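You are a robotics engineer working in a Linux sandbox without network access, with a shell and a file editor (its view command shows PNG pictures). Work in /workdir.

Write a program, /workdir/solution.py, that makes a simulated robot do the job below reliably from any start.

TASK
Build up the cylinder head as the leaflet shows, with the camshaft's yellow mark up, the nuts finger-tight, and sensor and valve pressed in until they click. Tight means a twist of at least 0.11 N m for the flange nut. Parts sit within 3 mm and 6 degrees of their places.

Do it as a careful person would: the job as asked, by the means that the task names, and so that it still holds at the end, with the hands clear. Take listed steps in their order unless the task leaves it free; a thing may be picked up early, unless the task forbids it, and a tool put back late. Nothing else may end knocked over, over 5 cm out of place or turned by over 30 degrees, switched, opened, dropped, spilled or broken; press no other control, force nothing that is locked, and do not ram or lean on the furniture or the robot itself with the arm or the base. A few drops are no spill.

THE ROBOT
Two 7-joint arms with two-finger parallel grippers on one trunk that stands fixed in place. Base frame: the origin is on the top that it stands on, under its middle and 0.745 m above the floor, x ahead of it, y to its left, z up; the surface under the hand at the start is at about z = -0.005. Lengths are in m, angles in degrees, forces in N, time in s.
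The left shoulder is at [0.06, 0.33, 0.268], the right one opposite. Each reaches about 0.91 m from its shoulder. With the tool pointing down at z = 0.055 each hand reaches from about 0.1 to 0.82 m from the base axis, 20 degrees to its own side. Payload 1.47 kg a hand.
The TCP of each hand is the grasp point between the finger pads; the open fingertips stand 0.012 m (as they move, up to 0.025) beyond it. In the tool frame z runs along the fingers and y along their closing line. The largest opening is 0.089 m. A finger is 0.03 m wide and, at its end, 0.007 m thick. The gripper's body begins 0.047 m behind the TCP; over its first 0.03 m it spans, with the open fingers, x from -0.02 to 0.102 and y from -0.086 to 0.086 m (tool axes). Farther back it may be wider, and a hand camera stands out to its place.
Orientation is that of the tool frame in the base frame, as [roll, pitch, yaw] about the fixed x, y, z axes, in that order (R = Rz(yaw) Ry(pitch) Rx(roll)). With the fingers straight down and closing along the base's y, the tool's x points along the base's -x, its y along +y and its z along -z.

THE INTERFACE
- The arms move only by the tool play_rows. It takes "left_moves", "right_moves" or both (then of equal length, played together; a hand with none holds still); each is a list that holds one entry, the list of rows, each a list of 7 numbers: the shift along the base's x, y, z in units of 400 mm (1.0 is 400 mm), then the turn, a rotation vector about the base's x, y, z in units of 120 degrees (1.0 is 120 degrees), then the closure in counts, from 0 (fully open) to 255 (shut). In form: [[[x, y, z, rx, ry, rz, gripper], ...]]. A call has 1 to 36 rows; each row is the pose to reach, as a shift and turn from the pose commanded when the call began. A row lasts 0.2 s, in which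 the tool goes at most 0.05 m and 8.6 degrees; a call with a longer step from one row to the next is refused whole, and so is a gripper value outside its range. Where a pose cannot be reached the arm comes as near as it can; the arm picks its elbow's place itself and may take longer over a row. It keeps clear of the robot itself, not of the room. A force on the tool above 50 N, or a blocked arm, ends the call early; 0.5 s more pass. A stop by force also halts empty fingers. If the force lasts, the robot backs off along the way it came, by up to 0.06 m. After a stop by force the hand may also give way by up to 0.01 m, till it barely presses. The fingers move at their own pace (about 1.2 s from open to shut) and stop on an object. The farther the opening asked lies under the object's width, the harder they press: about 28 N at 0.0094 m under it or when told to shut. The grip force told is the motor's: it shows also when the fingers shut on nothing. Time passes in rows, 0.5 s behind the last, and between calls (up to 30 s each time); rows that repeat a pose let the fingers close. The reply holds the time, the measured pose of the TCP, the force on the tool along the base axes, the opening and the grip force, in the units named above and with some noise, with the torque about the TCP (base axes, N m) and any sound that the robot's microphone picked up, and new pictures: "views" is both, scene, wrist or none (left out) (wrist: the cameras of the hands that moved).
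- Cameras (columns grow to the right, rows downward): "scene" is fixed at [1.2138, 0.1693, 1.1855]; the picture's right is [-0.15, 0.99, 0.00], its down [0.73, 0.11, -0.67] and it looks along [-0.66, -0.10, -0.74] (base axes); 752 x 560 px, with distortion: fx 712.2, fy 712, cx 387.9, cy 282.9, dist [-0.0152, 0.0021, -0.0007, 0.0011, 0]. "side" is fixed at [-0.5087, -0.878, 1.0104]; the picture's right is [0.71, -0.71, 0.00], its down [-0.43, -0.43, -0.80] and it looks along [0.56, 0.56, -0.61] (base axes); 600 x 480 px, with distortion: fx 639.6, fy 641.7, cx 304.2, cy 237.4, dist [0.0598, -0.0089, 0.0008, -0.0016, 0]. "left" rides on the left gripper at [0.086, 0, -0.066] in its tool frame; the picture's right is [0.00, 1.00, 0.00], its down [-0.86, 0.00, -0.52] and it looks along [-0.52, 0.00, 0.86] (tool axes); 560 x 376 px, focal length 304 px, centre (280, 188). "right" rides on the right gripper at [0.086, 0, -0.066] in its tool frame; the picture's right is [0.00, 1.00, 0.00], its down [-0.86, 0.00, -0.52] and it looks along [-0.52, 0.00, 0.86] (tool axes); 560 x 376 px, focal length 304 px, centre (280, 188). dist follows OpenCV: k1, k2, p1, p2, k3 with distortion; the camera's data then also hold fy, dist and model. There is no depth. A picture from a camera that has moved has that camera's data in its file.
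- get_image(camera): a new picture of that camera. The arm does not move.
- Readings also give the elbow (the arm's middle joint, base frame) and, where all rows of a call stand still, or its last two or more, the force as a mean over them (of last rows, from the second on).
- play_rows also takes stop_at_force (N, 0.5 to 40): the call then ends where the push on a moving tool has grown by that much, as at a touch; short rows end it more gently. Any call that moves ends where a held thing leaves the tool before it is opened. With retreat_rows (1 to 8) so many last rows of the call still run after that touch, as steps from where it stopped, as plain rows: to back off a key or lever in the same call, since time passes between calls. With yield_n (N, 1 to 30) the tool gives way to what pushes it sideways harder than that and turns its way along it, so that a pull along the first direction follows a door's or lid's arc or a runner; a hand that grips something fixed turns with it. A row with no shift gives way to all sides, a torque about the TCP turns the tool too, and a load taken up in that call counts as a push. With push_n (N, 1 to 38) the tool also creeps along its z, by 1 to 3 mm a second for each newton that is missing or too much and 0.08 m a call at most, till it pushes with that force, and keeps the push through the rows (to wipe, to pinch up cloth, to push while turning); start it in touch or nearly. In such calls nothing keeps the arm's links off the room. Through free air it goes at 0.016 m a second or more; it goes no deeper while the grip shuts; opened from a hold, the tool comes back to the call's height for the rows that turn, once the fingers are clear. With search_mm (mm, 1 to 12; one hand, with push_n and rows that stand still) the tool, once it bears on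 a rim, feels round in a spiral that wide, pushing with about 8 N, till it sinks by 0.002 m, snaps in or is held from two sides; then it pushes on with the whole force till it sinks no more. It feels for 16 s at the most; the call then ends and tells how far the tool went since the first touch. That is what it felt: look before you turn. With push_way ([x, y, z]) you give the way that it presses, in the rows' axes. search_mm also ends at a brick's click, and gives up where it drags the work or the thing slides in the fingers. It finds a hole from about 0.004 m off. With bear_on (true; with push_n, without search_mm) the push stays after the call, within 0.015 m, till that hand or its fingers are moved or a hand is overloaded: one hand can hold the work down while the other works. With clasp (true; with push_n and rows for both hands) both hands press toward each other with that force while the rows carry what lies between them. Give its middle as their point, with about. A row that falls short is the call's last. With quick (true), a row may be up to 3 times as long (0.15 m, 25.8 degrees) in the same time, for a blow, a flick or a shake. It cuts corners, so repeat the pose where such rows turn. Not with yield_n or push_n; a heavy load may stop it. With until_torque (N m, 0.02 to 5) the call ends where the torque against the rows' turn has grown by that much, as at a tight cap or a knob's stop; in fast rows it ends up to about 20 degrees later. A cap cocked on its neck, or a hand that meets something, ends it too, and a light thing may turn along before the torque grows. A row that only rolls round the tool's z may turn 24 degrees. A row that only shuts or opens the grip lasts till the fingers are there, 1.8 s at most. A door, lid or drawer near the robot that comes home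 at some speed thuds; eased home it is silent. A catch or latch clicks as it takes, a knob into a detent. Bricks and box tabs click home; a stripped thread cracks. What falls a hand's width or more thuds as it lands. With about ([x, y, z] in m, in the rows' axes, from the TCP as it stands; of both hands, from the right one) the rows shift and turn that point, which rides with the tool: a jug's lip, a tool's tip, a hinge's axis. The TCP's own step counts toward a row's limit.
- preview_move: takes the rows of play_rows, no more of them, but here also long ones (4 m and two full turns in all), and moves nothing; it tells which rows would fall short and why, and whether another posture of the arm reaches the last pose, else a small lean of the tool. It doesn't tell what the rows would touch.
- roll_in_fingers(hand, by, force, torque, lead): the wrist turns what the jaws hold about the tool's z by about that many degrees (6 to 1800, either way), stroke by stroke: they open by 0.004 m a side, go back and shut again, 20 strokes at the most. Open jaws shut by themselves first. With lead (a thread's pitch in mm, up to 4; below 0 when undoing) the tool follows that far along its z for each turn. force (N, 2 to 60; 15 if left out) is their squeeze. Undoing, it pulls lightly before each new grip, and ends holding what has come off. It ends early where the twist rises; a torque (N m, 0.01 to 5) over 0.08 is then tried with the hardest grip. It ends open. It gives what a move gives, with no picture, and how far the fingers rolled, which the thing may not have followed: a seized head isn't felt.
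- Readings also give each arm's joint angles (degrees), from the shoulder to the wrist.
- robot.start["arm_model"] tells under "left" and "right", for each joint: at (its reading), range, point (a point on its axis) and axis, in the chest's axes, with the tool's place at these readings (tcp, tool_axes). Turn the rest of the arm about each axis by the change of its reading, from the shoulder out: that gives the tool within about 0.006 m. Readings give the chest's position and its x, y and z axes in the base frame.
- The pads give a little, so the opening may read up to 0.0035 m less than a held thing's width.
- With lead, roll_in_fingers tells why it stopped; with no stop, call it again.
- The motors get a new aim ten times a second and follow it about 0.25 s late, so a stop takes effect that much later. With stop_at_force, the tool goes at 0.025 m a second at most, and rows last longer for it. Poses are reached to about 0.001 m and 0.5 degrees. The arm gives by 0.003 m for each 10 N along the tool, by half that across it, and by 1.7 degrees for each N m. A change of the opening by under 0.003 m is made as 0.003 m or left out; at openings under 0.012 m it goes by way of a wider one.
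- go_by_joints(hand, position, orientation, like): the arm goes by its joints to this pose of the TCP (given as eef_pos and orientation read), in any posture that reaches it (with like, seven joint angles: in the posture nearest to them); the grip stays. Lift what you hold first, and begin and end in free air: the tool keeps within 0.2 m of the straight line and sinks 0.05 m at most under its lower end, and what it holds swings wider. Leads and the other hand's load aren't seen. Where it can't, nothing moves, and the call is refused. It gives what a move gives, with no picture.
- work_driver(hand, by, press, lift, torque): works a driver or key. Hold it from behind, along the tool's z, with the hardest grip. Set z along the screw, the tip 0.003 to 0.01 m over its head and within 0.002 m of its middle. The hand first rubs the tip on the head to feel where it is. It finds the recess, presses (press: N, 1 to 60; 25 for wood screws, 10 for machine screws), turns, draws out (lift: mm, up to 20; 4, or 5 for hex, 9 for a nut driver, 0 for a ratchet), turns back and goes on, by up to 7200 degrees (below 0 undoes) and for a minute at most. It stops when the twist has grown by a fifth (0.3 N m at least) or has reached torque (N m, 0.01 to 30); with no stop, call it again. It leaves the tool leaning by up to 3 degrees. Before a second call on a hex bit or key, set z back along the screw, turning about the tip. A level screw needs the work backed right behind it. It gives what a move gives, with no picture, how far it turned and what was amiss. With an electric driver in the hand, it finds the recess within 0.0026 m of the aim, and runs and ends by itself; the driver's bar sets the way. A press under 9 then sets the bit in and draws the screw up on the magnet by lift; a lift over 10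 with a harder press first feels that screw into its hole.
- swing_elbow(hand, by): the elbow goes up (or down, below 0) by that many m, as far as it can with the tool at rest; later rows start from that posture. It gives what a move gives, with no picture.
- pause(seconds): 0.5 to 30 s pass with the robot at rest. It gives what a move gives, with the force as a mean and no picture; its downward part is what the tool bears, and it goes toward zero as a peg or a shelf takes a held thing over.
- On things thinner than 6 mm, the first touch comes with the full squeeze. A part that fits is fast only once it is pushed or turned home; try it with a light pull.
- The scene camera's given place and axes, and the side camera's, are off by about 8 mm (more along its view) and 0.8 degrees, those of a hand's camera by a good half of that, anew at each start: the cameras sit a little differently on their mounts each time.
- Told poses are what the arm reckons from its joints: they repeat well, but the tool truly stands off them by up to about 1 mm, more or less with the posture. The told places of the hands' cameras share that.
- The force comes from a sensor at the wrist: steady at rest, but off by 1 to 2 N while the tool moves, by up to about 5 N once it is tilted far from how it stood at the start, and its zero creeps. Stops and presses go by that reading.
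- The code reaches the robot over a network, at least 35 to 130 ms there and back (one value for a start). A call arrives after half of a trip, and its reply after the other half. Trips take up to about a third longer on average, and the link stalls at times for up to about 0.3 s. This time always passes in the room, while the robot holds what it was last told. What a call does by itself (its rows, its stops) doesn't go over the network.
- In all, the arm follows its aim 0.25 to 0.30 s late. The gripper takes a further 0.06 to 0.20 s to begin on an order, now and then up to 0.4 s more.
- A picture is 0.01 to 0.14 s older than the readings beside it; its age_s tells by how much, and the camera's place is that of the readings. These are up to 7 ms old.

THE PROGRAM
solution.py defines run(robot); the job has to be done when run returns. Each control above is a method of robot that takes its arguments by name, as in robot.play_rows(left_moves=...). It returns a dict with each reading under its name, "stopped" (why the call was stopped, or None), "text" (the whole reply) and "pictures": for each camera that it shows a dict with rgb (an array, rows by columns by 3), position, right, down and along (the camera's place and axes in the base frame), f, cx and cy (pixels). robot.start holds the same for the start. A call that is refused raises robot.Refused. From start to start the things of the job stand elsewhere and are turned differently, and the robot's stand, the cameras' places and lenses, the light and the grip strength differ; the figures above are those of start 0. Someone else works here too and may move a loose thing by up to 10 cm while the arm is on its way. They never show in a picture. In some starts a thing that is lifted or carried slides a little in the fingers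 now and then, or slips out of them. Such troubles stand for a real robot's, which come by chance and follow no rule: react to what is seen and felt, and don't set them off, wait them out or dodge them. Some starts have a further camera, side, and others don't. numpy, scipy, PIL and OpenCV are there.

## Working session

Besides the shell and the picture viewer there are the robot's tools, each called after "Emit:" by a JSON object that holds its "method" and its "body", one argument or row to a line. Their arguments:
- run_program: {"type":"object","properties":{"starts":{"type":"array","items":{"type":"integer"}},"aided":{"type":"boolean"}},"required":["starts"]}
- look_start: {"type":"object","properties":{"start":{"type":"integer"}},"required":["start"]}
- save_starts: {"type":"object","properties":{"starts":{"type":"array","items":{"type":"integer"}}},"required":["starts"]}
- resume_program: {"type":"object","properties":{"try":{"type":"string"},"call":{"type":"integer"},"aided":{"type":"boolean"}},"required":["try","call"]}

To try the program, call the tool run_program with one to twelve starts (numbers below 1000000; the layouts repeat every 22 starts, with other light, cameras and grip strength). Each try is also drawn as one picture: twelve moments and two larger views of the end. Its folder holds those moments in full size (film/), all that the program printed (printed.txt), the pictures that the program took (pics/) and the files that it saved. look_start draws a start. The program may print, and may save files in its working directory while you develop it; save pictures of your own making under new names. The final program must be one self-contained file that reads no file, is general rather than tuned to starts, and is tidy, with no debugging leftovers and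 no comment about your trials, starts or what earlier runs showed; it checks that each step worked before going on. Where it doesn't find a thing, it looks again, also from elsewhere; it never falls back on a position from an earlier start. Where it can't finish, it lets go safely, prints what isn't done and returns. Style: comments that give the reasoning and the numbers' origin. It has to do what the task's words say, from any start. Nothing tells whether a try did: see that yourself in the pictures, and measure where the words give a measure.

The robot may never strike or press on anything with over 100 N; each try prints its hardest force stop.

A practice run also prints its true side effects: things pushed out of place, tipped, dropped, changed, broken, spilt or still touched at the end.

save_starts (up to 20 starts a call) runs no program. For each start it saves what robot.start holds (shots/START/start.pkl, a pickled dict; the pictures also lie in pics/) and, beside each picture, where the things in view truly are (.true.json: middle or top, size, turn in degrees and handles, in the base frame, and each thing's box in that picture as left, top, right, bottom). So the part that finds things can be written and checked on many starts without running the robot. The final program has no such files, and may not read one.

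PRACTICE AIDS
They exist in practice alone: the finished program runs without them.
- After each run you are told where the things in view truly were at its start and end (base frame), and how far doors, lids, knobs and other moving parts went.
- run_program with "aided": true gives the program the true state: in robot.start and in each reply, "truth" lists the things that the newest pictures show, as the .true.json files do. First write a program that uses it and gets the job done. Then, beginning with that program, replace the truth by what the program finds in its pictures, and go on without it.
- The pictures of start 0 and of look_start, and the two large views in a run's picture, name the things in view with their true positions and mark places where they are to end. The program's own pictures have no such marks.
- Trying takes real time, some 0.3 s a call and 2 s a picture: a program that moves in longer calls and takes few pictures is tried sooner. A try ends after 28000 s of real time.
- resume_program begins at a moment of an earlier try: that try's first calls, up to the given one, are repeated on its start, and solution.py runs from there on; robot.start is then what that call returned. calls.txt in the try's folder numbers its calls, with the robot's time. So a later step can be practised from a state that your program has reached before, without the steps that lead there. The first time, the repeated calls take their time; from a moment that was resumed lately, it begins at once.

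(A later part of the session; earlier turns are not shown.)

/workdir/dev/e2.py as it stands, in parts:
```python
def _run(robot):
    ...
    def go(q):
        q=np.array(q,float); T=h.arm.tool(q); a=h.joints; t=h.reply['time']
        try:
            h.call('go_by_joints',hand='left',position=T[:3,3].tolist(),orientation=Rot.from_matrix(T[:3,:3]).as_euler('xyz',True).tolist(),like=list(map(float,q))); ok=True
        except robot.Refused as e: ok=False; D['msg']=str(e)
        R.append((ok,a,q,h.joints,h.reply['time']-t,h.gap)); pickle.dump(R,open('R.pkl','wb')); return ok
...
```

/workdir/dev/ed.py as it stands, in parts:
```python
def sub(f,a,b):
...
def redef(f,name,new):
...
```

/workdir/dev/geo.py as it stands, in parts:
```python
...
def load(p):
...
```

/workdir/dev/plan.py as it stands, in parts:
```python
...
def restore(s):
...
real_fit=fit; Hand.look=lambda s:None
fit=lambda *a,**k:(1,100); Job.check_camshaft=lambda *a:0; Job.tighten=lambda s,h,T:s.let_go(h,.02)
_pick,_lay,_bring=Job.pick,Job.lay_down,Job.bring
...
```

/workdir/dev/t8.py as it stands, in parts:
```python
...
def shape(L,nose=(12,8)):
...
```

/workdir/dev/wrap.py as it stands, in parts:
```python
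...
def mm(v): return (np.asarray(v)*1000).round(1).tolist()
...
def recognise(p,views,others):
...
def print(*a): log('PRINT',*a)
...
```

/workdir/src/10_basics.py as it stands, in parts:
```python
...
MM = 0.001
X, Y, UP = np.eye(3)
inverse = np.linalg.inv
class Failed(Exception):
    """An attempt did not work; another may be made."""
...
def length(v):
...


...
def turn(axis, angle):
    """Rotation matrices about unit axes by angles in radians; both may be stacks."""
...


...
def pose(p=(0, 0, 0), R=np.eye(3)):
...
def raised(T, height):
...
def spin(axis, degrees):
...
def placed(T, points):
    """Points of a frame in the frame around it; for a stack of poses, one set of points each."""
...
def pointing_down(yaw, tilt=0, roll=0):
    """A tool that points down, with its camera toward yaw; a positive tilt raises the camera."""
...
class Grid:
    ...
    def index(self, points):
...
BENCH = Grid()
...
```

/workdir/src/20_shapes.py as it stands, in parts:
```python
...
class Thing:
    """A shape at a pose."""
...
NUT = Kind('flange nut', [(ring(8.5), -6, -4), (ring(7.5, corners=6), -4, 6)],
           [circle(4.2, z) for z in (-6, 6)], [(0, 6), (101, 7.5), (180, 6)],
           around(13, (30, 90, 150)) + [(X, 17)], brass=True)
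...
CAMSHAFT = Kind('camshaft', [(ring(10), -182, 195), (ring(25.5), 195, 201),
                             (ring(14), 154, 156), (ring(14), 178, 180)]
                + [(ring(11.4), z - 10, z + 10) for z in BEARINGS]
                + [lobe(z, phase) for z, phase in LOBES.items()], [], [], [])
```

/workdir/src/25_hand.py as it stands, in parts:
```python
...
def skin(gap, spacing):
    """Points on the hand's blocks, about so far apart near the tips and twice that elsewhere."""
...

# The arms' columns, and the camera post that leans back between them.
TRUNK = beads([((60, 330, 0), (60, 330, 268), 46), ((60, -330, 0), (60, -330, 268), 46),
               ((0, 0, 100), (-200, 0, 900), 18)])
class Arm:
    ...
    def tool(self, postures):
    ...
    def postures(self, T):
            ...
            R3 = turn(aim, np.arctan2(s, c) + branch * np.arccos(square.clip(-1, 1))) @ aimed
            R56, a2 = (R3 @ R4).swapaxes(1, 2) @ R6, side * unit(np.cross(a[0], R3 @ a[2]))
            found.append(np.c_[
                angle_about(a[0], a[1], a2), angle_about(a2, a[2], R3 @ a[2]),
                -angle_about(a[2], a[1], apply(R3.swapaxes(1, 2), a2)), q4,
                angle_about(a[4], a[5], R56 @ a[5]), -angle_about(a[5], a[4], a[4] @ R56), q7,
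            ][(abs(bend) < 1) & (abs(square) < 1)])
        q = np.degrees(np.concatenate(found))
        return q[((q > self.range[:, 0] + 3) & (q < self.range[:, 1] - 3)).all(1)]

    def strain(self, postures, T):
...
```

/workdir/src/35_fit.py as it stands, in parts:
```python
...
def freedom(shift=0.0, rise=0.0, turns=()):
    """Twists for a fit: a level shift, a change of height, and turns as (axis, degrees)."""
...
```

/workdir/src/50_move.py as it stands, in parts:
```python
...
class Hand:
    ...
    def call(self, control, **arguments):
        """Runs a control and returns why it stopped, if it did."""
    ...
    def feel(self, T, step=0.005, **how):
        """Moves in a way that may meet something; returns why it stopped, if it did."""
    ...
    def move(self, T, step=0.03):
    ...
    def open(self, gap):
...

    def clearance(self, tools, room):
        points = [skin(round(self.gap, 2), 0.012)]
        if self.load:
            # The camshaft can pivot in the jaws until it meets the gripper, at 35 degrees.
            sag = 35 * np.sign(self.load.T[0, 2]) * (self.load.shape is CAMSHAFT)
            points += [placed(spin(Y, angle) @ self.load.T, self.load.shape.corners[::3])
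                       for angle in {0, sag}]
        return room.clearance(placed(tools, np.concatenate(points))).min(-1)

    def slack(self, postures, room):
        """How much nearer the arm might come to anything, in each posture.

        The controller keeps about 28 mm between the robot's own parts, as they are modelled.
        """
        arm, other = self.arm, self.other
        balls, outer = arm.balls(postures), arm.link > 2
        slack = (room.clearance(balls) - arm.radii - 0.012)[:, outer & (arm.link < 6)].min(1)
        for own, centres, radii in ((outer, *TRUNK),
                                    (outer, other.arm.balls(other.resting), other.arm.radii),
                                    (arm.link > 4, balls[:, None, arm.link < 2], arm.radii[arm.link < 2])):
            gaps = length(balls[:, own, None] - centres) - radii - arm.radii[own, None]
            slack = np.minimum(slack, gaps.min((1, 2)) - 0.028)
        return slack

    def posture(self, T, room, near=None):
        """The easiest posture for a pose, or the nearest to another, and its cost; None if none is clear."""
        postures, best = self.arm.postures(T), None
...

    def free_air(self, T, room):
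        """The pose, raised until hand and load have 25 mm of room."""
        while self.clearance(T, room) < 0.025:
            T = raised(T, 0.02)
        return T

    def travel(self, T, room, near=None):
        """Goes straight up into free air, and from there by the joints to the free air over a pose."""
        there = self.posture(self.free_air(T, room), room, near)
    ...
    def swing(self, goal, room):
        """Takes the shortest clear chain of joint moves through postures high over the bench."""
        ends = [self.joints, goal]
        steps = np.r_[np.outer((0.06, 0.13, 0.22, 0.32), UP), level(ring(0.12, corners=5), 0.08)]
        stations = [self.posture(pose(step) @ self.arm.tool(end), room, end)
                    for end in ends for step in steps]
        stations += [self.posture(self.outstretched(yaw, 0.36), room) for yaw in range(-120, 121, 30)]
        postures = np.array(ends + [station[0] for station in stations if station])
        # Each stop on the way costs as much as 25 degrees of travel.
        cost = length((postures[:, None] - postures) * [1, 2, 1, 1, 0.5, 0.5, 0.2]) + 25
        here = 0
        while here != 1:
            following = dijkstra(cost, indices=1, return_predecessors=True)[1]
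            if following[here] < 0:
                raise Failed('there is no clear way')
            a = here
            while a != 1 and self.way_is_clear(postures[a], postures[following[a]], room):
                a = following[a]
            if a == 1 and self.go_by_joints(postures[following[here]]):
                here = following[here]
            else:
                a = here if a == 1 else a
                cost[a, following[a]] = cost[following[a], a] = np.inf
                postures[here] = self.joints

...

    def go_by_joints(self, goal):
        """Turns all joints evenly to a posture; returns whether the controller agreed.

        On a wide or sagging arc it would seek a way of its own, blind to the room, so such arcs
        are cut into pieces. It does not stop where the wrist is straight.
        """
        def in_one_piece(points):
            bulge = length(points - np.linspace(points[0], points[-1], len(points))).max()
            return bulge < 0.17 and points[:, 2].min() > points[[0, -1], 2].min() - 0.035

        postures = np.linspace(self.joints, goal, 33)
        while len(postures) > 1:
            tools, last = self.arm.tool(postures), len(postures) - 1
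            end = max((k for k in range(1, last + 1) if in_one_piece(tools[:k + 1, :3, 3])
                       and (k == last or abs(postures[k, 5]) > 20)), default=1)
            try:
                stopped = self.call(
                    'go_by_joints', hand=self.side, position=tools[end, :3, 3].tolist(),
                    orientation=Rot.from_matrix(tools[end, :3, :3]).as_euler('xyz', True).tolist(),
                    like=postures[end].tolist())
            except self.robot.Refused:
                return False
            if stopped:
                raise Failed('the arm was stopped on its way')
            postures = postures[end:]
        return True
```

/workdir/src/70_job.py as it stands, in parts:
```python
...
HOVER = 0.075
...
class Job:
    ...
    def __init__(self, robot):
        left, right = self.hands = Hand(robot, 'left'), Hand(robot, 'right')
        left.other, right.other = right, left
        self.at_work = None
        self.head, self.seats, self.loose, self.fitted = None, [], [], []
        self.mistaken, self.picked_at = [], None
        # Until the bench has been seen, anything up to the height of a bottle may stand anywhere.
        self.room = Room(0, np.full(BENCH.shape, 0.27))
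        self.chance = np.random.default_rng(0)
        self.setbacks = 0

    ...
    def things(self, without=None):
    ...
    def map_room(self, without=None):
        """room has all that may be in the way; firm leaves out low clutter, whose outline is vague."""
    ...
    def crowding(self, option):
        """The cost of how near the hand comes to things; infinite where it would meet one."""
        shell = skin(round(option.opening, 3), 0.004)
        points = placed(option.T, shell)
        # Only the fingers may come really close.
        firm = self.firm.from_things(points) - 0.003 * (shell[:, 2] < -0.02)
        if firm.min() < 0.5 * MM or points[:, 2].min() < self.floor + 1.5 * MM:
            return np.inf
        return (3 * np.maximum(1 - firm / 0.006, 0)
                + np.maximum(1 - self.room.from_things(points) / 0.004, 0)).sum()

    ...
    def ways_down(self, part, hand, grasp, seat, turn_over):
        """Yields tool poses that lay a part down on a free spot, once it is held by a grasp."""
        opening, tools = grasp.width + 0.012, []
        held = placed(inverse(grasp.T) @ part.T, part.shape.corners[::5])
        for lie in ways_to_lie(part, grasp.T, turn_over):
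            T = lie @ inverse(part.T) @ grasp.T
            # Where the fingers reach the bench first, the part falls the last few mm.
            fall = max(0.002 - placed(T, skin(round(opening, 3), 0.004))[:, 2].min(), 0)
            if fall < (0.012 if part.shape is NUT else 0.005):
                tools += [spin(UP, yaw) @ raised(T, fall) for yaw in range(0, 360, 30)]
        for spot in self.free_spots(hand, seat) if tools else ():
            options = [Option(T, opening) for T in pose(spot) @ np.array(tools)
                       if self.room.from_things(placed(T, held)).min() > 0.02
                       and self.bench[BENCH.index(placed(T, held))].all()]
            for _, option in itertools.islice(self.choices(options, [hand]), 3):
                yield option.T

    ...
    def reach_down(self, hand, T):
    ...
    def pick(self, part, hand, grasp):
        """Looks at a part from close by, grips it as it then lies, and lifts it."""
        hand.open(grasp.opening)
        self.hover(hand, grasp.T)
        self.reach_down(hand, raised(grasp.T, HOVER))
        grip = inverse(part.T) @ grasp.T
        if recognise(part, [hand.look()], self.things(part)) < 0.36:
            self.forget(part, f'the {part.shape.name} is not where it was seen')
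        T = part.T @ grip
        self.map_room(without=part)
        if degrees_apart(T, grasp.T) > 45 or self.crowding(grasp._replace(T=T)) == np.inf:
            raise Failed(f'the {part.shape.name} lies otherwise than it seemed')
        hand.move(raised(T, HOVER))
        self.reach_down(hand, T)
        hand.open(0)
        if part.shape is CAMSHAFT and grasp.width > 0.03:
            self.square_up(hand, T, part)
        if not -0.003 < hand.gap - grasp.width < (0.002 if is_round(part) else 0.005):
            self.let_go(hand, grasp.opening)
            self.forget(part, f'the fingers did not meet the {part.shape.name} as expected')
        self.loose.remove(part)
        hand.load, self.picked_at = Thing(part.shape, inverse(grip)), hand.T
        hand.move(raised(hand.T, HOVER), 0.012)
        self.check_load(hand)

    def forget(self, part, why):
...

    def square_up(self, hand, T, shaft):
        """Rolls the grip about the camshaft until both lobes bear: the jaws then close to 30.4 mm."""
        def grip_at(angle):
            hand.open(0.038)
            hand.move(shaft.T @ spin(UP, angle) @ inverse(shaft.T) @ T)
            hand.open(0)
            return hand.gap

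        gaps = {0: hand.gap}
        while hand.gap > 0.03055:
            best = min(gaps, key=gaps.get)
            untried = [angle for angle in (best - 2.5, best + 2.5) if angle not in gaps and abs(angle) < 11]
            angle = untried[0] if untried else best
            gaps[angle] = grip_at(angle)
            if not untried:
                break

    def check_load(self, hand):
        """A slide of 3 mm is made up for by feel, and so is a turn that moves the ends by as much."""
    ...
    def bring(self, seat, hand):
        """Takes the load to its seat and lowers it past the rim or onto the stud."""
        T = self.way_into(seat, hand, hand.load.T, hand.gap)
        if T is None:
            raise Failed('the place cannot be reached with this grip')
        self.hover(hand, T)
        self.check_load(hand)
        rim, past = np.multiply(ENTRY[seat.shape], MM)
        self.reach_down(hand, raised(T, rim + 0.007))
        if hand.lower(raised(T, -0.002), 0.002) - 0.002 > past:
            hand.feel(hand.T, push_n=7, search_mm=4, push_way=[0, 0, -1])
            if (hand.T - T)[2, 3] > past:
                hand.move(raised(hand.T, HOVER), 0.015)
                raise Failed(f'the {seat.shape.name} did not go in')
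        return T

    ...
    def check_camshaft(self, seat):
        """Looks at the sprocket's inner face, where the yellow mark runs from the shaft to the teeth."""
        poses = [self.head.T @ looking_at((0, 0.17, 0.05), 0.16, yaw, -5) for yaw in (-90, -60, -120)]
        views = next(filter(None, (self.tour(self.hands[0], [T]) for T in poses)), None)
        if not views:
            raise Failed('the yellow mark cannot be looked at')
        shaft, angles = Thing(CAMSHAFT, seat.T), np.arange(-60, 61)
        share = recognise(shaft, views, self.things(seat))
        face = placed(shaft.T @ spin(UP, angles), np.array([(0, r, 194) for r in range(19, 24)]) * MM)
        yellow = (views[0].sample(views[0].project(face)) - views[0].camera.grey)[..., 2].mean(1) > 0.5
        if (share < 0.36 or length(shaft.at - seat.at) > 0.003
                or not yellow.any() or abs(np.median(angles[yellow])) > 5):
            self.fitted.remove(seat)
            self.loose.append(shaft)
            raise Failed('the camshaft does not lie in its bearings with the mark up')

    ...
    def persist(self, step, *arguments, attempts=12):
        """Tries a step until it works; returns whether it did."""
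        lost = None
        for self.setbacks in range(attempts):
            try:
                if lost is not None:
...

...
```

View /workdir/v/m.png

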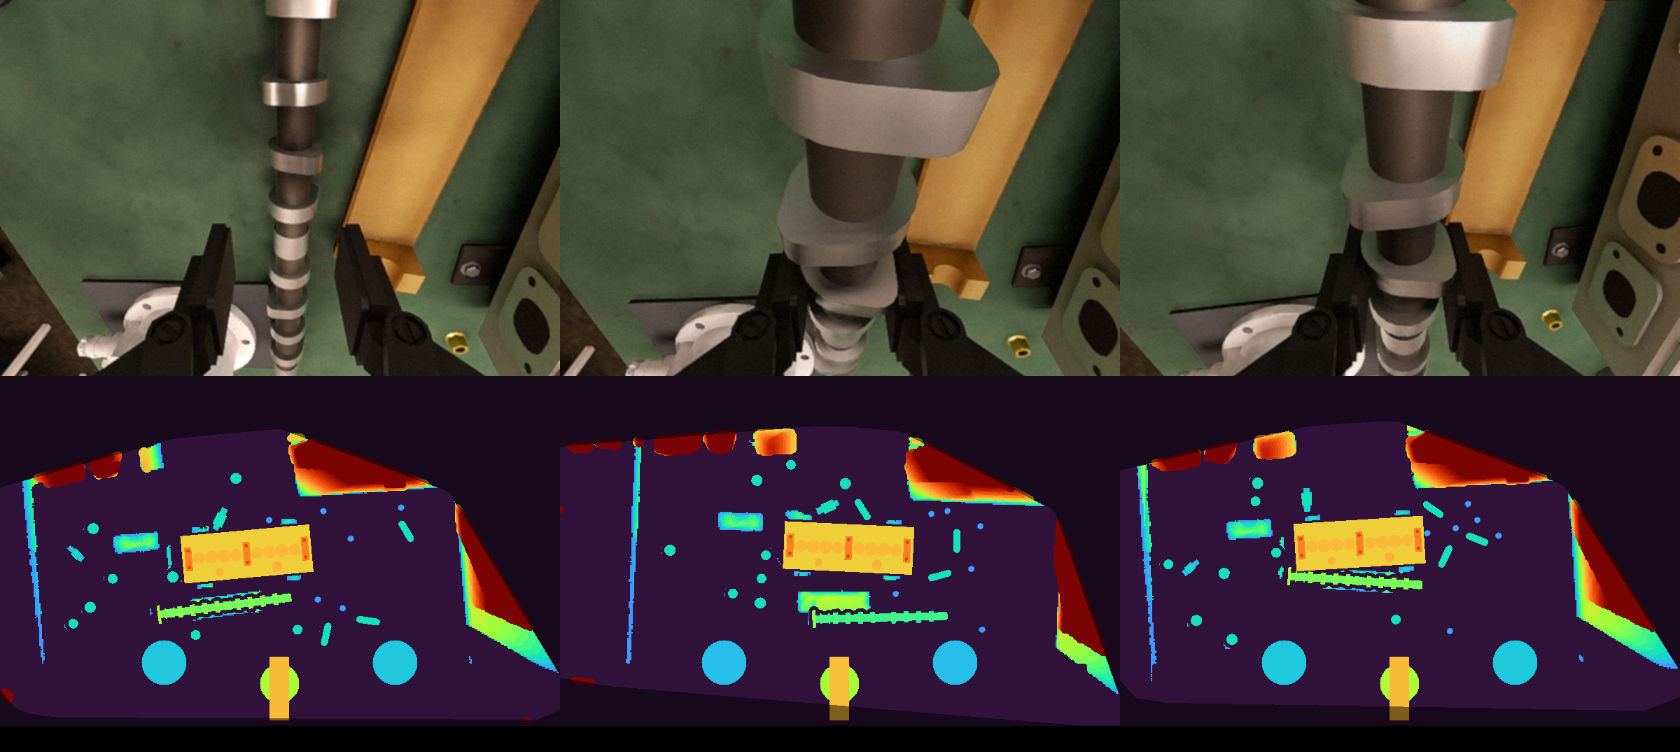

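```bash
cd /workdir && for s in 4 8 9 12 13 14 17 18 19 20 21 0; do cp runs/029_start$s/state00.pkl dev/st/$s.pkl; echo -n "$s: "; grep -m1 missing runs/029_start$s/log.txt | cut -c1-150; done
cat > /tmp/e.py <<'E'
exec(open('dev/ed.py').read())
sub('25','''# The arms' columns, and the camera post''','''def distance_to(points, centres, radii):
    """From each point to the nearest of some balls."""
    return (length(points[..., None, :] - centres) - radii).min(-1)


# The arms' columns, and the camera post''')
sub('25','''        return q[((q > self.range[:, 0] + 3) & (q < self.range[:, 1] - 3)).all(1)]
''','''        # Postures with the wrist turned over are left out: the controller does not always find them.
        return q[((q > self.range[:, 0] + 6) & (q < self.range[:, 1] - 6)).all(1) & (abs(q[:, 4]) < 115)]
''')
redef('50','clearance','''
    def swept_by_load(self):
        """Points on the load. The camshaft can pivot in the jaws until it meets the gripper, at 35 degrees."""
        if not self.load:
            return np.zeros((0, 3))
        sag = 35 * np.sign(self.load.T[0, 2]) * (self.load.shape is CAMSHAFT)
        return np.concatenate([placed(spin(Y, angle) @ self.load.T, self.load.shape.corners[::7])
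                               for angle in {0, sag}])

    def clearance(self, tools, room):
        points = np.r_[skin(round(self.gap, 2), 0.012), self.swept_by_load()]
        return room.clearance(placed(tools, points)).min(-1)
''')
redef('50','slack','''
    def slack(self, postures, room):
        """How much nearer the arm might come to anything, in each posture.

        The controller keeps an arm up to 28 mm from itself and the trunk, as they are modelled
        here, and up to 42 mm from the other arm.
        """
        arm, other = self.arm, (self.other.arm.balls(self.other.resting), self.other.arm.radii)
        balls, outer = arm.balls(postures), arm.link > 2
        shoulder = balls[:, None, arm.link < 2], arm.radii[arm.link < 2]
        carried = placed(arm.tool(postures), self.swept_by_load())
        gaps = [(room.clearance(balls) - arm.radii - 0.012)[:, outer & (arm.link < 6)]]
        for own, body, margin in ((outer, TRUNK, 0.028), (outer, other, 0.042), (arm.link > 4, shoulder, 0.028)):
            gaps += [distance_to(balls[:, own], *body) - arm.radii[own] - margin,
                     distance_to(carried, *body) - 0.012]
        return np.concatenate(gaps, 1).min(1)
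''')
redef('50','free_air','''
    def free_air(self, T, room):
        """The pose, raised until hand and load have 25 mm of room."""
        for height in np.arange(0, 0.6, 0.02):
            if self.clearance(raised(T, height), room) >= 0.025:
                return raised(T, height)
        raise Failed('there is no free air above the place')
''')
sub('50','''        here = 0
        while here != 1:
            following = dijkstra(cost, indices=1, return_predecessors=True)[1]
            if following[here] < 0:
''','''        here = refusals = 0
        while here != 1:
            following = dijkstra(cost, indices=1, return_predecessors=True)[1]
            if following[here] < 0 or refusals > 3:
''')
sub('50','''                a = here if a == 1 else a
''','''                a, refusals = (here, refusals + 1) if a == 1 else (a, refusals)
''')
redef('50','go_by_joints','''
    def go_by_joints(self, goal):
        """Turns all joints evenly to a posture; returns whether the controller went along.

        On a wide or sagging arc, or a long move through odd postures, it may seek a posture and
        a way of its own, blind to the room. Such moves are cut into pieces.
        """
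        def in_one_piece(postures, points):
            bulge = length(points - np.linspace(points[0], points[-1], len(points))).max()
            odd = postures[:, 5].min() < 25 or abs(postures[:, 4]).max() > 70
            return (bulge < 0.17 and points[:, 2].min() > points[[0, -1], 2].min() - 0.035
                    and not (odd and np.ptp(postures, axis=0).max() > 22))

        postures, most = np.linspace(self.joints, goal, 33), 32
        while len(postures) > 1 and most:
            tools = self.arm.tool(postures[:most + 1])
            end = max((k for k in range(1, len(tools))
                       if in_one_piece(postures[:k + 1], tools[:k + 1, :3, 3])), default=1)
            try:
                stopped = self.call(
                    'go_by_joints', hand=self.side, position=tools[end, :3, 3].tolist(),
                    orientation=Rot.from_matrix(tools[end, :3, :3]).as_euler('xyz', True).tolist(),
                    like=postures[end].tolist())
            except self.robot.Refused:
                most = end // 2
                continue
            if stopped or abs(self.joints - postures[end]).max() > 60:
                raise Failed('the arm did not get where it was sent')
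            postures = postures[end:]
        return len(postures) == 1
''')
# job
sub('70','''        self.mistaken, self.picked_at = [], None
''','''        self.mistaken, self.barred, self.picked_at = [], [], None
''')
sub('70','''        if firm.min() < 0.5 * MM or points[:, 2].min() < self.floor + 1.5 * MM:
''','''        barred = any(length((T - option.T)[:3, 3]) < 0.015 and abs(T[:, 1] @ option.T[:, 1]) > 0.93
                     for T in self.barred)
        if barred or firm.min() < 0.5 * MM or points[:, 2].min() < self.floor + 1.5 * MM:
''')
sub('70','''                       and self.bench[BENCH.index(placed(T, held))].all()]''','''                       and distance_to(placed(T, held), *TRUNK).min() > 0.09
                       and self.bench[BENCH.index(placed(T, held))].all()]''')
sub('70','''        hand.move(raised(T, HOVER))
        self.reach_down(hand, T)
        hand.open(0)
''','''        hand.move(raised(T, HOVER))
        # Should the fingers come down on something, this grasp is not tried again.
        self.barred.append(T)
        self.reach_down(hand, T)
        self.barred.pop()
        hand.open(0)
''')
sub('70','''        hand.move(raised(hand.T, HOVER), 0.012)
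        self.check_load(hand)
''','''        hand.move(raised(hand.T, 0.04), 0.012)
        self.check_load(hand)
''')
redef('70','square_up','''
    def square_up(self, hand, T, shaft):
        """Rolls the grip about the camshaft until both lobes bear.

        The jaws then close to 30.4 mm; each degree off, to either side, adds 0.18 mm.
        """
        angle, way = 0, 1
        for _ in range(5):
            gap = hand.gap
            if not 0.03055 < gap < 0.035:
                break
            angle += way * min((gap - 0.0303) / (0.18 * MM), 7)
            hand.open(0.038)
            hand.move(shaft.T @ spin(UP, angle) @ inverse(shaft.T) @ T)
            hand.open(0)
            way *= 1 if hand.gap < gap else -1
''')
sub('70','''            hand.feel(hand.T, push_n=7, search_mm=4, push_way=[0, 0, -1])
            if (hand.T - T)[2, 3] > past:
''','''            felt = hand.feel(hand.T, push_n=7, search_mm=4, push_way=[0, 0, -1])
            # A nut sinks too little to tell by its height, but the stud's tip holds it all round.
            if (hand.T - T)[2, 3] > past + 0.002 * (seat.shape is NUT and 'two sides' in felt):
''')
sub('70','''        share = recognise(shaft, views, self.things(seat))
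''','''        share = fit(shaft, views, freedom(0.005), self.things(seat))[0]
''')
sub('70','''        if (share < 0.36 or length(shaft.at - seat.at) > 0.003
                or not yellow.any() or abs(np.median(angles[yellow])) > 5):
            self.fitted.remove(seat)
            self.loose.append(shaft)
''','''        off = np.median(angles[yellow]) if yellow.any() else 0
        if share < 0.36 or length(shaft.at - seat.at) > 0.003 or not yellow.any() or abs(off) > 5:
            self.fitted.remove(seat)
            self.loose.append(Thing(CAMSHAFT, shaft.T @ spin(UP, off)))
''')
sub('70','''        lost = None
        for self.setbacks in range(attempts):''','''        lost, self.barred = None, []
        for self.setbacks in range(attempts):''')
E
python /tmp/e.py && sed -i 's/^fit=lambda \*a,\*\*k:(1,100);/fit=lambda *a,**k:(1,100); Job.square_up=lambda *a:0;/' dev/plan.py && (timeout 560 python dev/plan.py 4 8 9 13 14 17 18 19 20 21 0 > /tmp/p1.txt 2>&1 & timeout 560 python dev/plan.py 12 1 2 3 5 6 7 10 11 15 16 > /tmp/p2.txt 2>&1; wait); cat /tmp/p1.txt /tmp/p2.txt | grep -v crowd | cut -c1-100
```

```text
4: [130 c73] missing {} odd []
8: [121 c72] missing {} odd []
9: [124 c72] missing {} odd []
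12: [133 c76] missing {'valve': 1} odd []
13: [133 c75] missing {} odd []
14: [128 c73] missing {} odd []
17: [128 c75] missing {} odd []
18: [134 c75] missing {} odd []
19: [131 c73] missing {} odd []
20: [125 c73] missing {} odd []
21: [131 c75] missing {} odd []
0: [135 c78] missing {} odd []
layout 4
  FAILED inlet tappet [ 0.386 -0.015  0.109] the place is out of reach
  FAILED inlet tappet [0.386 0.021 0.109] the place is out of reach
  FAILED inlet tappet [0.388 0.151 0.109] the place is out of reach
  FAILED inlet tappet [0.389 0.187 0.109] the place is out of reach
  LAY bearing cap [ 0.351 -0.24   0.03 ] yaw 16 lean 31
  LAY bearing cap [0.549 0.086 0.02 ] yaw 101 lean 0
  LAY flange nut [0.355 0.564 0.027] yaw 39 lean 9
  LAY flange nut [ 0.43  -0.201  0.027] yaw -80 lean 9
  LAY sensor [0.551 0.077 0.029] yaw -70 lean 20
  cpu 53 {'J': 108, 'r': 327}
layout 8
  LAY inlet tappet [0.518 0.32  0.024] yaw 0 lean 20
  LAY exhaust tappet [0.517 0.316 0.025] yaw -30 lean 42
  FAILED bearing cap [ 0.386 -0.073  0.147] the place is out of reach
  LAY flange nut [ 0.439 -0.209  0.023] yaw -43 lean 9
  LAY flange nut [ 0.422 -0.213  0.021] yaw -123 lean 0
  LAY flange nut [ 0.437 -0.186  0.023] yaw 65 lean 9
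  LAY sensor [ 0.191 -0.048  0.023] yaw -85 lean 9
  cpu 88 {'J': 121, 'r': 378}
layout 9
  LAY bearing cap [0.557 0.158 0.03 ] yaw -13 lean 9
  LAY flange nut [ 0.433 -0.252  0.028] yaw -77 lean 0
  LAY flange nut [ 0.43  -0.241  0.032] yaw -91 lean 31
  LAY flange nut [0.559 0.156 0.03 ] yaw -23 lean 9
  LAY flange nut [ 0.43  -0.201  0.032] yaw -105 lean 31
  LAY sensor [0.393 0.559 0.03 ] yaw 162 lean -9
  cpu 104 {'J': 112, 'r': 389}
layout 13
  FAILED exhaust tappet [0.371 0.108 0.108] the place is out of reach
  FAILED camshaft [ 0.374 -0.029  0.137] the place is out of reach
  LAY bearing cap [ 0.554 -0.078  0.025] yaw 31 lean 31
  FAILED bearing cap [ 0.378 -0.196  0.151] no bearing cap can be gripped
  FAILED flange nut [ 0.398 -0.029  0.17 ] the place is out of reach
  FAILED flange nut [0.346 0.137 0.17 ] the place is out of reach
  FAILED flange nut [0.394 0.138 0.17 ] the place is out of reach
  FAILED flange nut [ 0.354 -0.197  0.17 ] the place is out of reach
  FAILED flange nut [ 0.402 -0.196  0.17 ] the place is out of reach
  LAY valve [0.471 0.354 0.029] yaw -83 lean 42
  cpu 48 {'J': 67, 'r': 248}
layout 14
  FAILED inlet tappet [0.394 0.215 0.104] the place is out of reach
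  LAY camshaft [ 0.197 -0.044  0.028] yaw -91 lean -30
  LAY bearing cap [ 0.362 -0.154  0.022] yaw 25 lean 9
  LAY flange nut [ 0.393 -0.161  0.02 ] yaw 158 lean 0
  LAY flange nut [ 0.427 -0.202  0.024] yaw 43 lean 20
  FAILED flange nut [ 0.435 -0.051  0.165] no flange nut can be gripped
  LAY sensor [ 0.198 -0.04   0.02 ] yaw 1 lean 0
  cpu 52 {'J': 95, 'r': 354}
layout 17
  LAY exhaust tappet [0.475 0.035 0.029] yaw -45 lean 42
  FAILED camshaft [0.322 0.004 0.138] no camshaft can be gripped
  FAILED bearing cap [0.322 0.004 0.151] there is no clear way
  FAILED bearing cap [0.325 0.171 0.151] the place is out of reach
  FAILED bearing cap [ 0.319 -0.162  0.151] the place is out of reach
  LAY flange nut [ 0.47  -0.052  0.025] yaw -92 lean 0
  LAY flange nut [ 0.472 -0.036  0.029] yaw 63 lean 42
  LAY valve [0.47  0.034 0.029] yaw -87 lean 42
  LAY sensor [0.471 0.047 0.025] yaw 86 lean 0
  cpu 67 {'J': 89, 'r': 334}
layout 18
  FAILED inlet tappet [ 0.403 -0.079  0.104] the place is out of reach
  FAILED inlet tappet [ 0.402 -0.043  0.104] the place is out of reach
  FAILED inlet tappet [0.399 0.087 0.104] the place is out of reach
  FAILED inlet tappet [0.398 0.123 0.104] the place is out of reach
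  LAY camshaft [ 0.274 -0.477  0.028] yaw -0 lean -10
  LAY bearing cap [ 0.431 -0.25   0.019] yaw -84 lean 20
  cpu 48 {'J': 83, 'r': 294}
layout 19
  FAILED inlet tappet [ 0.374 -0.047  0.108] the place is out of reach
  FAILED inlet tappet [ 0.374 -0.011  0.108] the place is out of reach
  FAILED exhaust tappet [ 0.373 -0.142  0.108] there is no clear way
  FAILED exhaust tappet [ 0.374 -0.082  0.108] there is no clear way
  FAILED exhaust tappet [0.374 0.025 0.108] there is no clear way
  FAILED camshaft [ 0.373 -0.112  0.137] there is no clear way
  FAILED bearing cap [ 0.373 -0.112  0.15 ] there is no clear way
  FAILED bearing cap [0.374 0.055 0.15 ] there is no clear way
  FAILED bearing cap [ 0.372 -0.279  0.15 ] there is no clear way
  FAILED flange nut [ 0.349 -0.111  0.169] there is no clear way
  FAILED flange nut [ 0.397 -0.112  0.169] there is no clear way
  FAILED flange nut [0.35  0.056 0.169] there is no clear way
  FAILED flange nut [0.398 0.055 0.169] there is no clear way
  FAILED flange nut [ 0.348 -0.278  0.169] there is no clear way
  FAILED flange nut [ 0.396 -0.279  0.169] there is no clear way
  FAILED valve [ 0.33  -0.028  0.124] there is no clear way
  FAILED sensor [ 0.329 -0.194  0.13 ] there is no clear way
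  cpu 32 {'J': 16, 'r': 106}
layout 12
  LAY exhaust tappet [0.435 0.441 0.027] yaw 15 lean 20
  LAY flange nut [ 0.438 -0.343  0.025] yaw 65 lean 9
  LAY flange nut [ 0.431 -0.319  0.025] yaw 49 lean 9
  LAY flange nut [ 0.43  -0.321  0.027] yaw -78 lean 31
  FAILED valve [0.348 0.06  0.123] survey
  cpu 54 {'J': 99, 'r': 345}
layout 1
  LAY inlet tappet [0.547 0.132 0.022] yaw 105 lean 9
  FAILED bearing cap [0.373 0.067 0.146] the place is out of reach
  FAILED bearing cap [0.392 0.233 0.146] the place is out of reach
  FAILED bearing cap [ 0.355 -0.099  0.146] the place is out of reach
  LAY flange nut [0.55  0.001 0.024] yaw 68 lean 31
  cpu 54 {'J': 74, 'r': 303}
layout 2
  LAY bearing cap [0.595 0.11  0.024] yaw -63 lean 20
  LAY valve [ 0.236 -0.085  0.02 ] yaw -41 lean 0
  cpu 39 {'J': 102, 'r': 343}
layout 3
  LAY inlet tappet [0.508 0.033 0.027] yaw -105 lean 42
  FAILED exhaust tappet [ 0.34  -0.102  0.106] there is no clear way
  FAILED camshaft [0.344 0.035 0.135] there is no clear way
  FAILED bearing cap [0.344 0.035 0.149] there is no clear way
  FAILED bearing cap [0.35  0.202 0.149] there is no clear way
  FAILED bearing cap [ 0.339 -0.132  0.149] there is no clear way
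  FAILED flange nut [0.321 0.036 0.168] there is no clear way
  FAILED flange nut [0.368 0.034 0.168] there is no clear way
  FAILED flange nut [0.326 0.203 0.168] there is no clear way
  FAILED flange nut [0.374 0.201 0.168] there is no clear way
  FAILED flange nut [ 0.315 -0.131  0.168] there is no clear way
  FAILED flange nut [ 0.363 -0.133  0.168] there is no clear way
  FAILED valve [0.303 0.119 0.123] there is no clear way
  FAILED sensor [ 0.298 -0.046  0.129] there is no clear way
  cpu 45 {'J': 27, 'r': 170}
layout 5
  FAILED exhaust tappet [0.38  0.189 0.106] the place is out of reach
  LAY camshaft [0.55  0.204 0.03 ] yaw -90 lean 2
  FAILED bearing cap [0.37  0.053 0.148] there is no clear way
  FAILED bearing cap [0.382 0.219 0.148] there is no clear way
  FAILED bearing cap [ 0.357 -0.114  0.148] there is no clear way
  FAILED flange nut [0.346 0.055 0.167] there is no clear way
  FAILED flange nut [0.394 0.051 0.167] there is no clear way
  FAILED flange nut [0.359 0.221 0.167] there is no clear way
  FAILED flange nut [0.406 0.217 0.167] there is no clear way
  FAILED flange nut [ 0.333 -0.112  0.167] there is no clear way
  FAILED flange nut [ 0.381 -0.116  0.167] there is no clear way
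  cpu 47 {'J': 50, 'r': 218}
layout 6
  LAY bearing cap [ 0.39  -0.325  0.031] yaw -94 lean 42
  FAILED flange nut [ 0.364 -0.053  0.172] the place is out of reach
  FAILED flange nut [ 0.412 -0.051  0.172] the place is out of reach
  FAILED flange nut [0.358 0.114 0.172] the place is out of reach
  FAILED flange nut [0.406 0.116 0.172] the place is out of reach
  FAILED flange nut [ 0.371 -0.22   0.172] the place is out of reach
  FAILED flange nut [ 0.419 -0.218  0.172] the place is out of reach
  LAY valve [ 0.397 -0.326  0.027] yaw -57 lean 9
  cpu 39 {'J': 92, 'r': 282}
layout 7
  LAY inlet tappet [0.48  0.397 0.024] yaw -15 lean 9
  LAY inlet tappet [0.472 0.397 0.026] yaw -60 lean 31
  LAY flange nut [ 0.438 -0.351  0.022] yaw 51 lean 0
Traceback (most recent call last):
  File "/workdir/dev/plan.py", line 47, in <module>
    try: job.install(seat)
         ~~~~~~~~~~~^^^^^^
  File "/workdir/src/70_job.py", line 440, in install
    hand = self.fetch(seat)
  File "/workdir/src/70_job.py", line 350, in fetch
    self.pick(*way)
    ~~~~~~~~~^^^^^^
  File "/workdir/dev/plan.py", line 33, in pick
    try:_pick(s,part,hand,g)
        ~~~~~^^^^^^^^^^^^^^^
  File "/workdir/src/70_job.py", line 276, in pick
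    hand.move(raised(hand.T, 0.04), 0.012)
    ~~~~~~~~~^^^^^^^^^^^^^^^^^^^^^^^^^^^^^
  File "/workdir/src/50_move.py", line 61, in move
    if self.feel(T, step):
       ~~~~~~~~~^^^^^^^^^
  File "/workdir/src/50_move.py", line 58, in feel
    return self.call('play_rows', **rows, **how)
           ~~~~~~~~~^^^^^^^^^^^^^^^^^^^^^^^^^^^^
  File "/workdir/src/50_move.py", line 35, in call
    self.reply = getattr(self.robot, control)(**arguments)
                 ~~~~~~~~~~~~~~~~~~~~~~~~~~~~^^^^^^^^^^^^^
  File "/workdir/dev/plan.py", line 6, in play_rows
    r=Mock.play_rows(s,**k); h='left' if 'left_moves' in k else 'right'
  File "<string>", line 14, in play_rows
ValueError: attempt to get argmin of an empty sequence
```

```bash
cd /workdir && cat > /tmp/a.py <<'E'
import sys; __name__='x'; sys.argv=['x','0']
exec(open('dev/plan.py').read())
job=restore(4); h=job.hands[0]; job.loose=[]; job.clutter*=0; job.map_room()
for az in (25,-50):
 for r in (.10,.12,.14,.16,.18,.20):
  p=h.arm.shoulder*[1,1,0]+turn(UP,np.radians(az))@[r,0,0.02]
  for tilt in (0,20,31,42):
    best=None
    for dy in range(-180,180,30):
      for sg in ((1,-1) if tilt else (1,)):
        T=pose(p)@pointing_down(az+dy,sg*tilt)@pose((0,0,-.02)); b=h.posture(T,job.room)
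        if b and (not best or b[1]<best[0][1]): best=b,dy,sg*tilt,T
    if not best: print(az,r,tilt,'-'); continue
    (q,c),dy,t,T=best; ch=[]; qq=q
    for z in (.04,.075,.13,.2):
        b=h.posture(raised(T,z),job.room,qq); ch.append(b and round(length(b[0]-qq))); qq=b[0] if b else qq
    print(az,r,t,dy,'cost',round(c),q.round().astype(int),ch)
E
timeout 300 python /tmp/a.py
```

```text
25 0.1 0 -
25 0.1 -20 0 cost 322 [-151  112   91  175  -73  124   57] [35, 58, 234, 16]
25 0.1 -31 0 cost 25 [-25 -19   0 173   0  57   0] [17, 12, 16, 17]
25 0.1 -42 0 cost 0 [-25  -4   0 164   0  62   0] [14, 11, 16, 17]
25 0.12 0 -
25 0.12 -20 0 cost 207 [ 26 -60 -72 175 -55  76  40] [19, 14, 17, 18]
25 0.12 -31 0 cost 14 [-25 -15   0 170   0  56   0] [15, 12, 16, 17]
25 0.12 -42 0 cost 1 [-24  -1  -1 160   0  63   0] [13, 11, 15, 17]
25 0.14 0 -
25 0.14 -20 0 cost 81 [ -1 -28 -31 175 -18  52  13] [18, 13, 16, 17]
25 0.14 -31 0 cost 2 [-25 -11   0 166   0  56   0] [14, 11, 15, 17]
25 0.14 -42 0 cost 0 [-25   2   0 156   0  64   0] [12, 10, 14, 16]
25 0.16 0 120 cost 281 [ 70 -48 -73 171 114 -52  24] [37, None, 245, 16]
25 0.16 -20 0 cost 20 [-25 -20   0 172   0  48   0] [16, 12, 15, 17]
25 0.16 -31 0 cost 0 [-25  -7   0 162   0  56   0] [13, 10, 15, 17]
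25 0.16 -42 0 cost 0 [-25   5   0 152   0  65   0] [11, 9, 14, 16]
25 0.18 0 120 cost 273 [ 72 -46 -77 167 114 -51  21] [31, 272, 23, 22]
25 0.18 -20 0 cost 9 [-25 -15   0 168   0  48   0] [14, 11, 15, 17]
25 0.18 -31 0 cost 0 [-25  -3   0 158   0  56   0] [12, 10, 14, 16]
25 0.18 -42 0 cost 0 [-25   8   0 148   0  66   0] [11, 9, 13, 16]
25 0.2 0 120 cost 273 [ 76 -45 -81 163 115 -50  18] [30, 230, 18, 18]
25 0.2 -20 0 cost 0 [-25 -11   0 164   0  47   0] [13, 11, 15, 16]
25 0.2 -31 0 cost 4 [-18   0  -7 154   0  57   0] [12, 10, 14, 16]
25 0.2 -42 0 cost 0 [-25  11   0 144   0  67   0] [10, 9, 13, 15]
-50 0.1 0 -
-50 0.1 -20 0 cost 322 [-76 112  91 175 -73 124  57] [35, 69, 25, 20]
-50 0.1 -31 0 cost 25 [ 50 -19   0 173   0  57   0] [17, 12, 16, 17]
-50 0.1 -42 0 cost 0 [ 50  -4   0 164   0  62   0] [14, 11, 16, 17]
-50 0.12 0 -
-50 0.12 -20 0 cost 207 [101 -60 -72 175 -55  76  40] [19, 14, 17, 18]
-50 0.12 -31 0 cost 14 [ 50 -15   0 170   0  56   0] [15, 12, 16, 17]
-50 0.12 -42 0 cost 1 [ 51  -1  -1 160   0  63   0] [13, 11, 15, 17]
-50 0.14 0 -
-50 0.14 -20 0 cost 81 [ 74 -28 -31 175 -18  52  13] [18, 13, 16, 17]
-50 0.14 -31 0 cost 2 [ 50 -11   0 166   0  56   0] [14, 11, 15, 17]
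-50 0.14 -42 0 cost 0 [ 50   2   0 156   0  64   0] [12, 10, 14, 16]
-50 0.16 0 120 cost 281 [145 -48 -73 171 114 -52  24] [37, None, 245, 16]
-50 0.16 -20 0 cost 20 [ 50 -20   0 172   0  48   0] [16, 12, 15, 17]
-50 0.16 -31 0 cost 0 [ 50  -7   0 162   0  56   0] [13, 10, 15, 17]
-50 0.16 -42 0 cost 0 [ 50   5   0 152   0  65   0] [11, 9, 14, 16]
-50 0.18 0 120 cost 273 [147 -46 -77 167 114 -51  21] [31, 267, 22, 22]
-50 0.18 -20 0 cost 9 [ 50 -15   0 168   0  48   0] [14, 11, 15, 17]
-50 0.18 -31 0 cost 0 [ 50  -3   0 158   0  56   0] [12, 10, 14, 16]
-50 0.18 -42 0 cost 0 [ 50   8   0 148   0  66   0] [11, 9, 13, 16]
-50 0.2 0 120 cost 273 [151 -45 -81 163 115 -50  18] [30, 242, 17, 18]
-50 0.2 -20 0 cost 0 [ 50 -11   0 164   0  47   0] [13, 11, 15, 16]
-50 0.2 -31 0 cost 4 [ 57   0  -7 154   0  57   0] [12, 10, 14, 16]
-50 0.2 -42 0 cost 3 [ 50  11   0 144   0  67   0] [10, 9, 13, 15]
```

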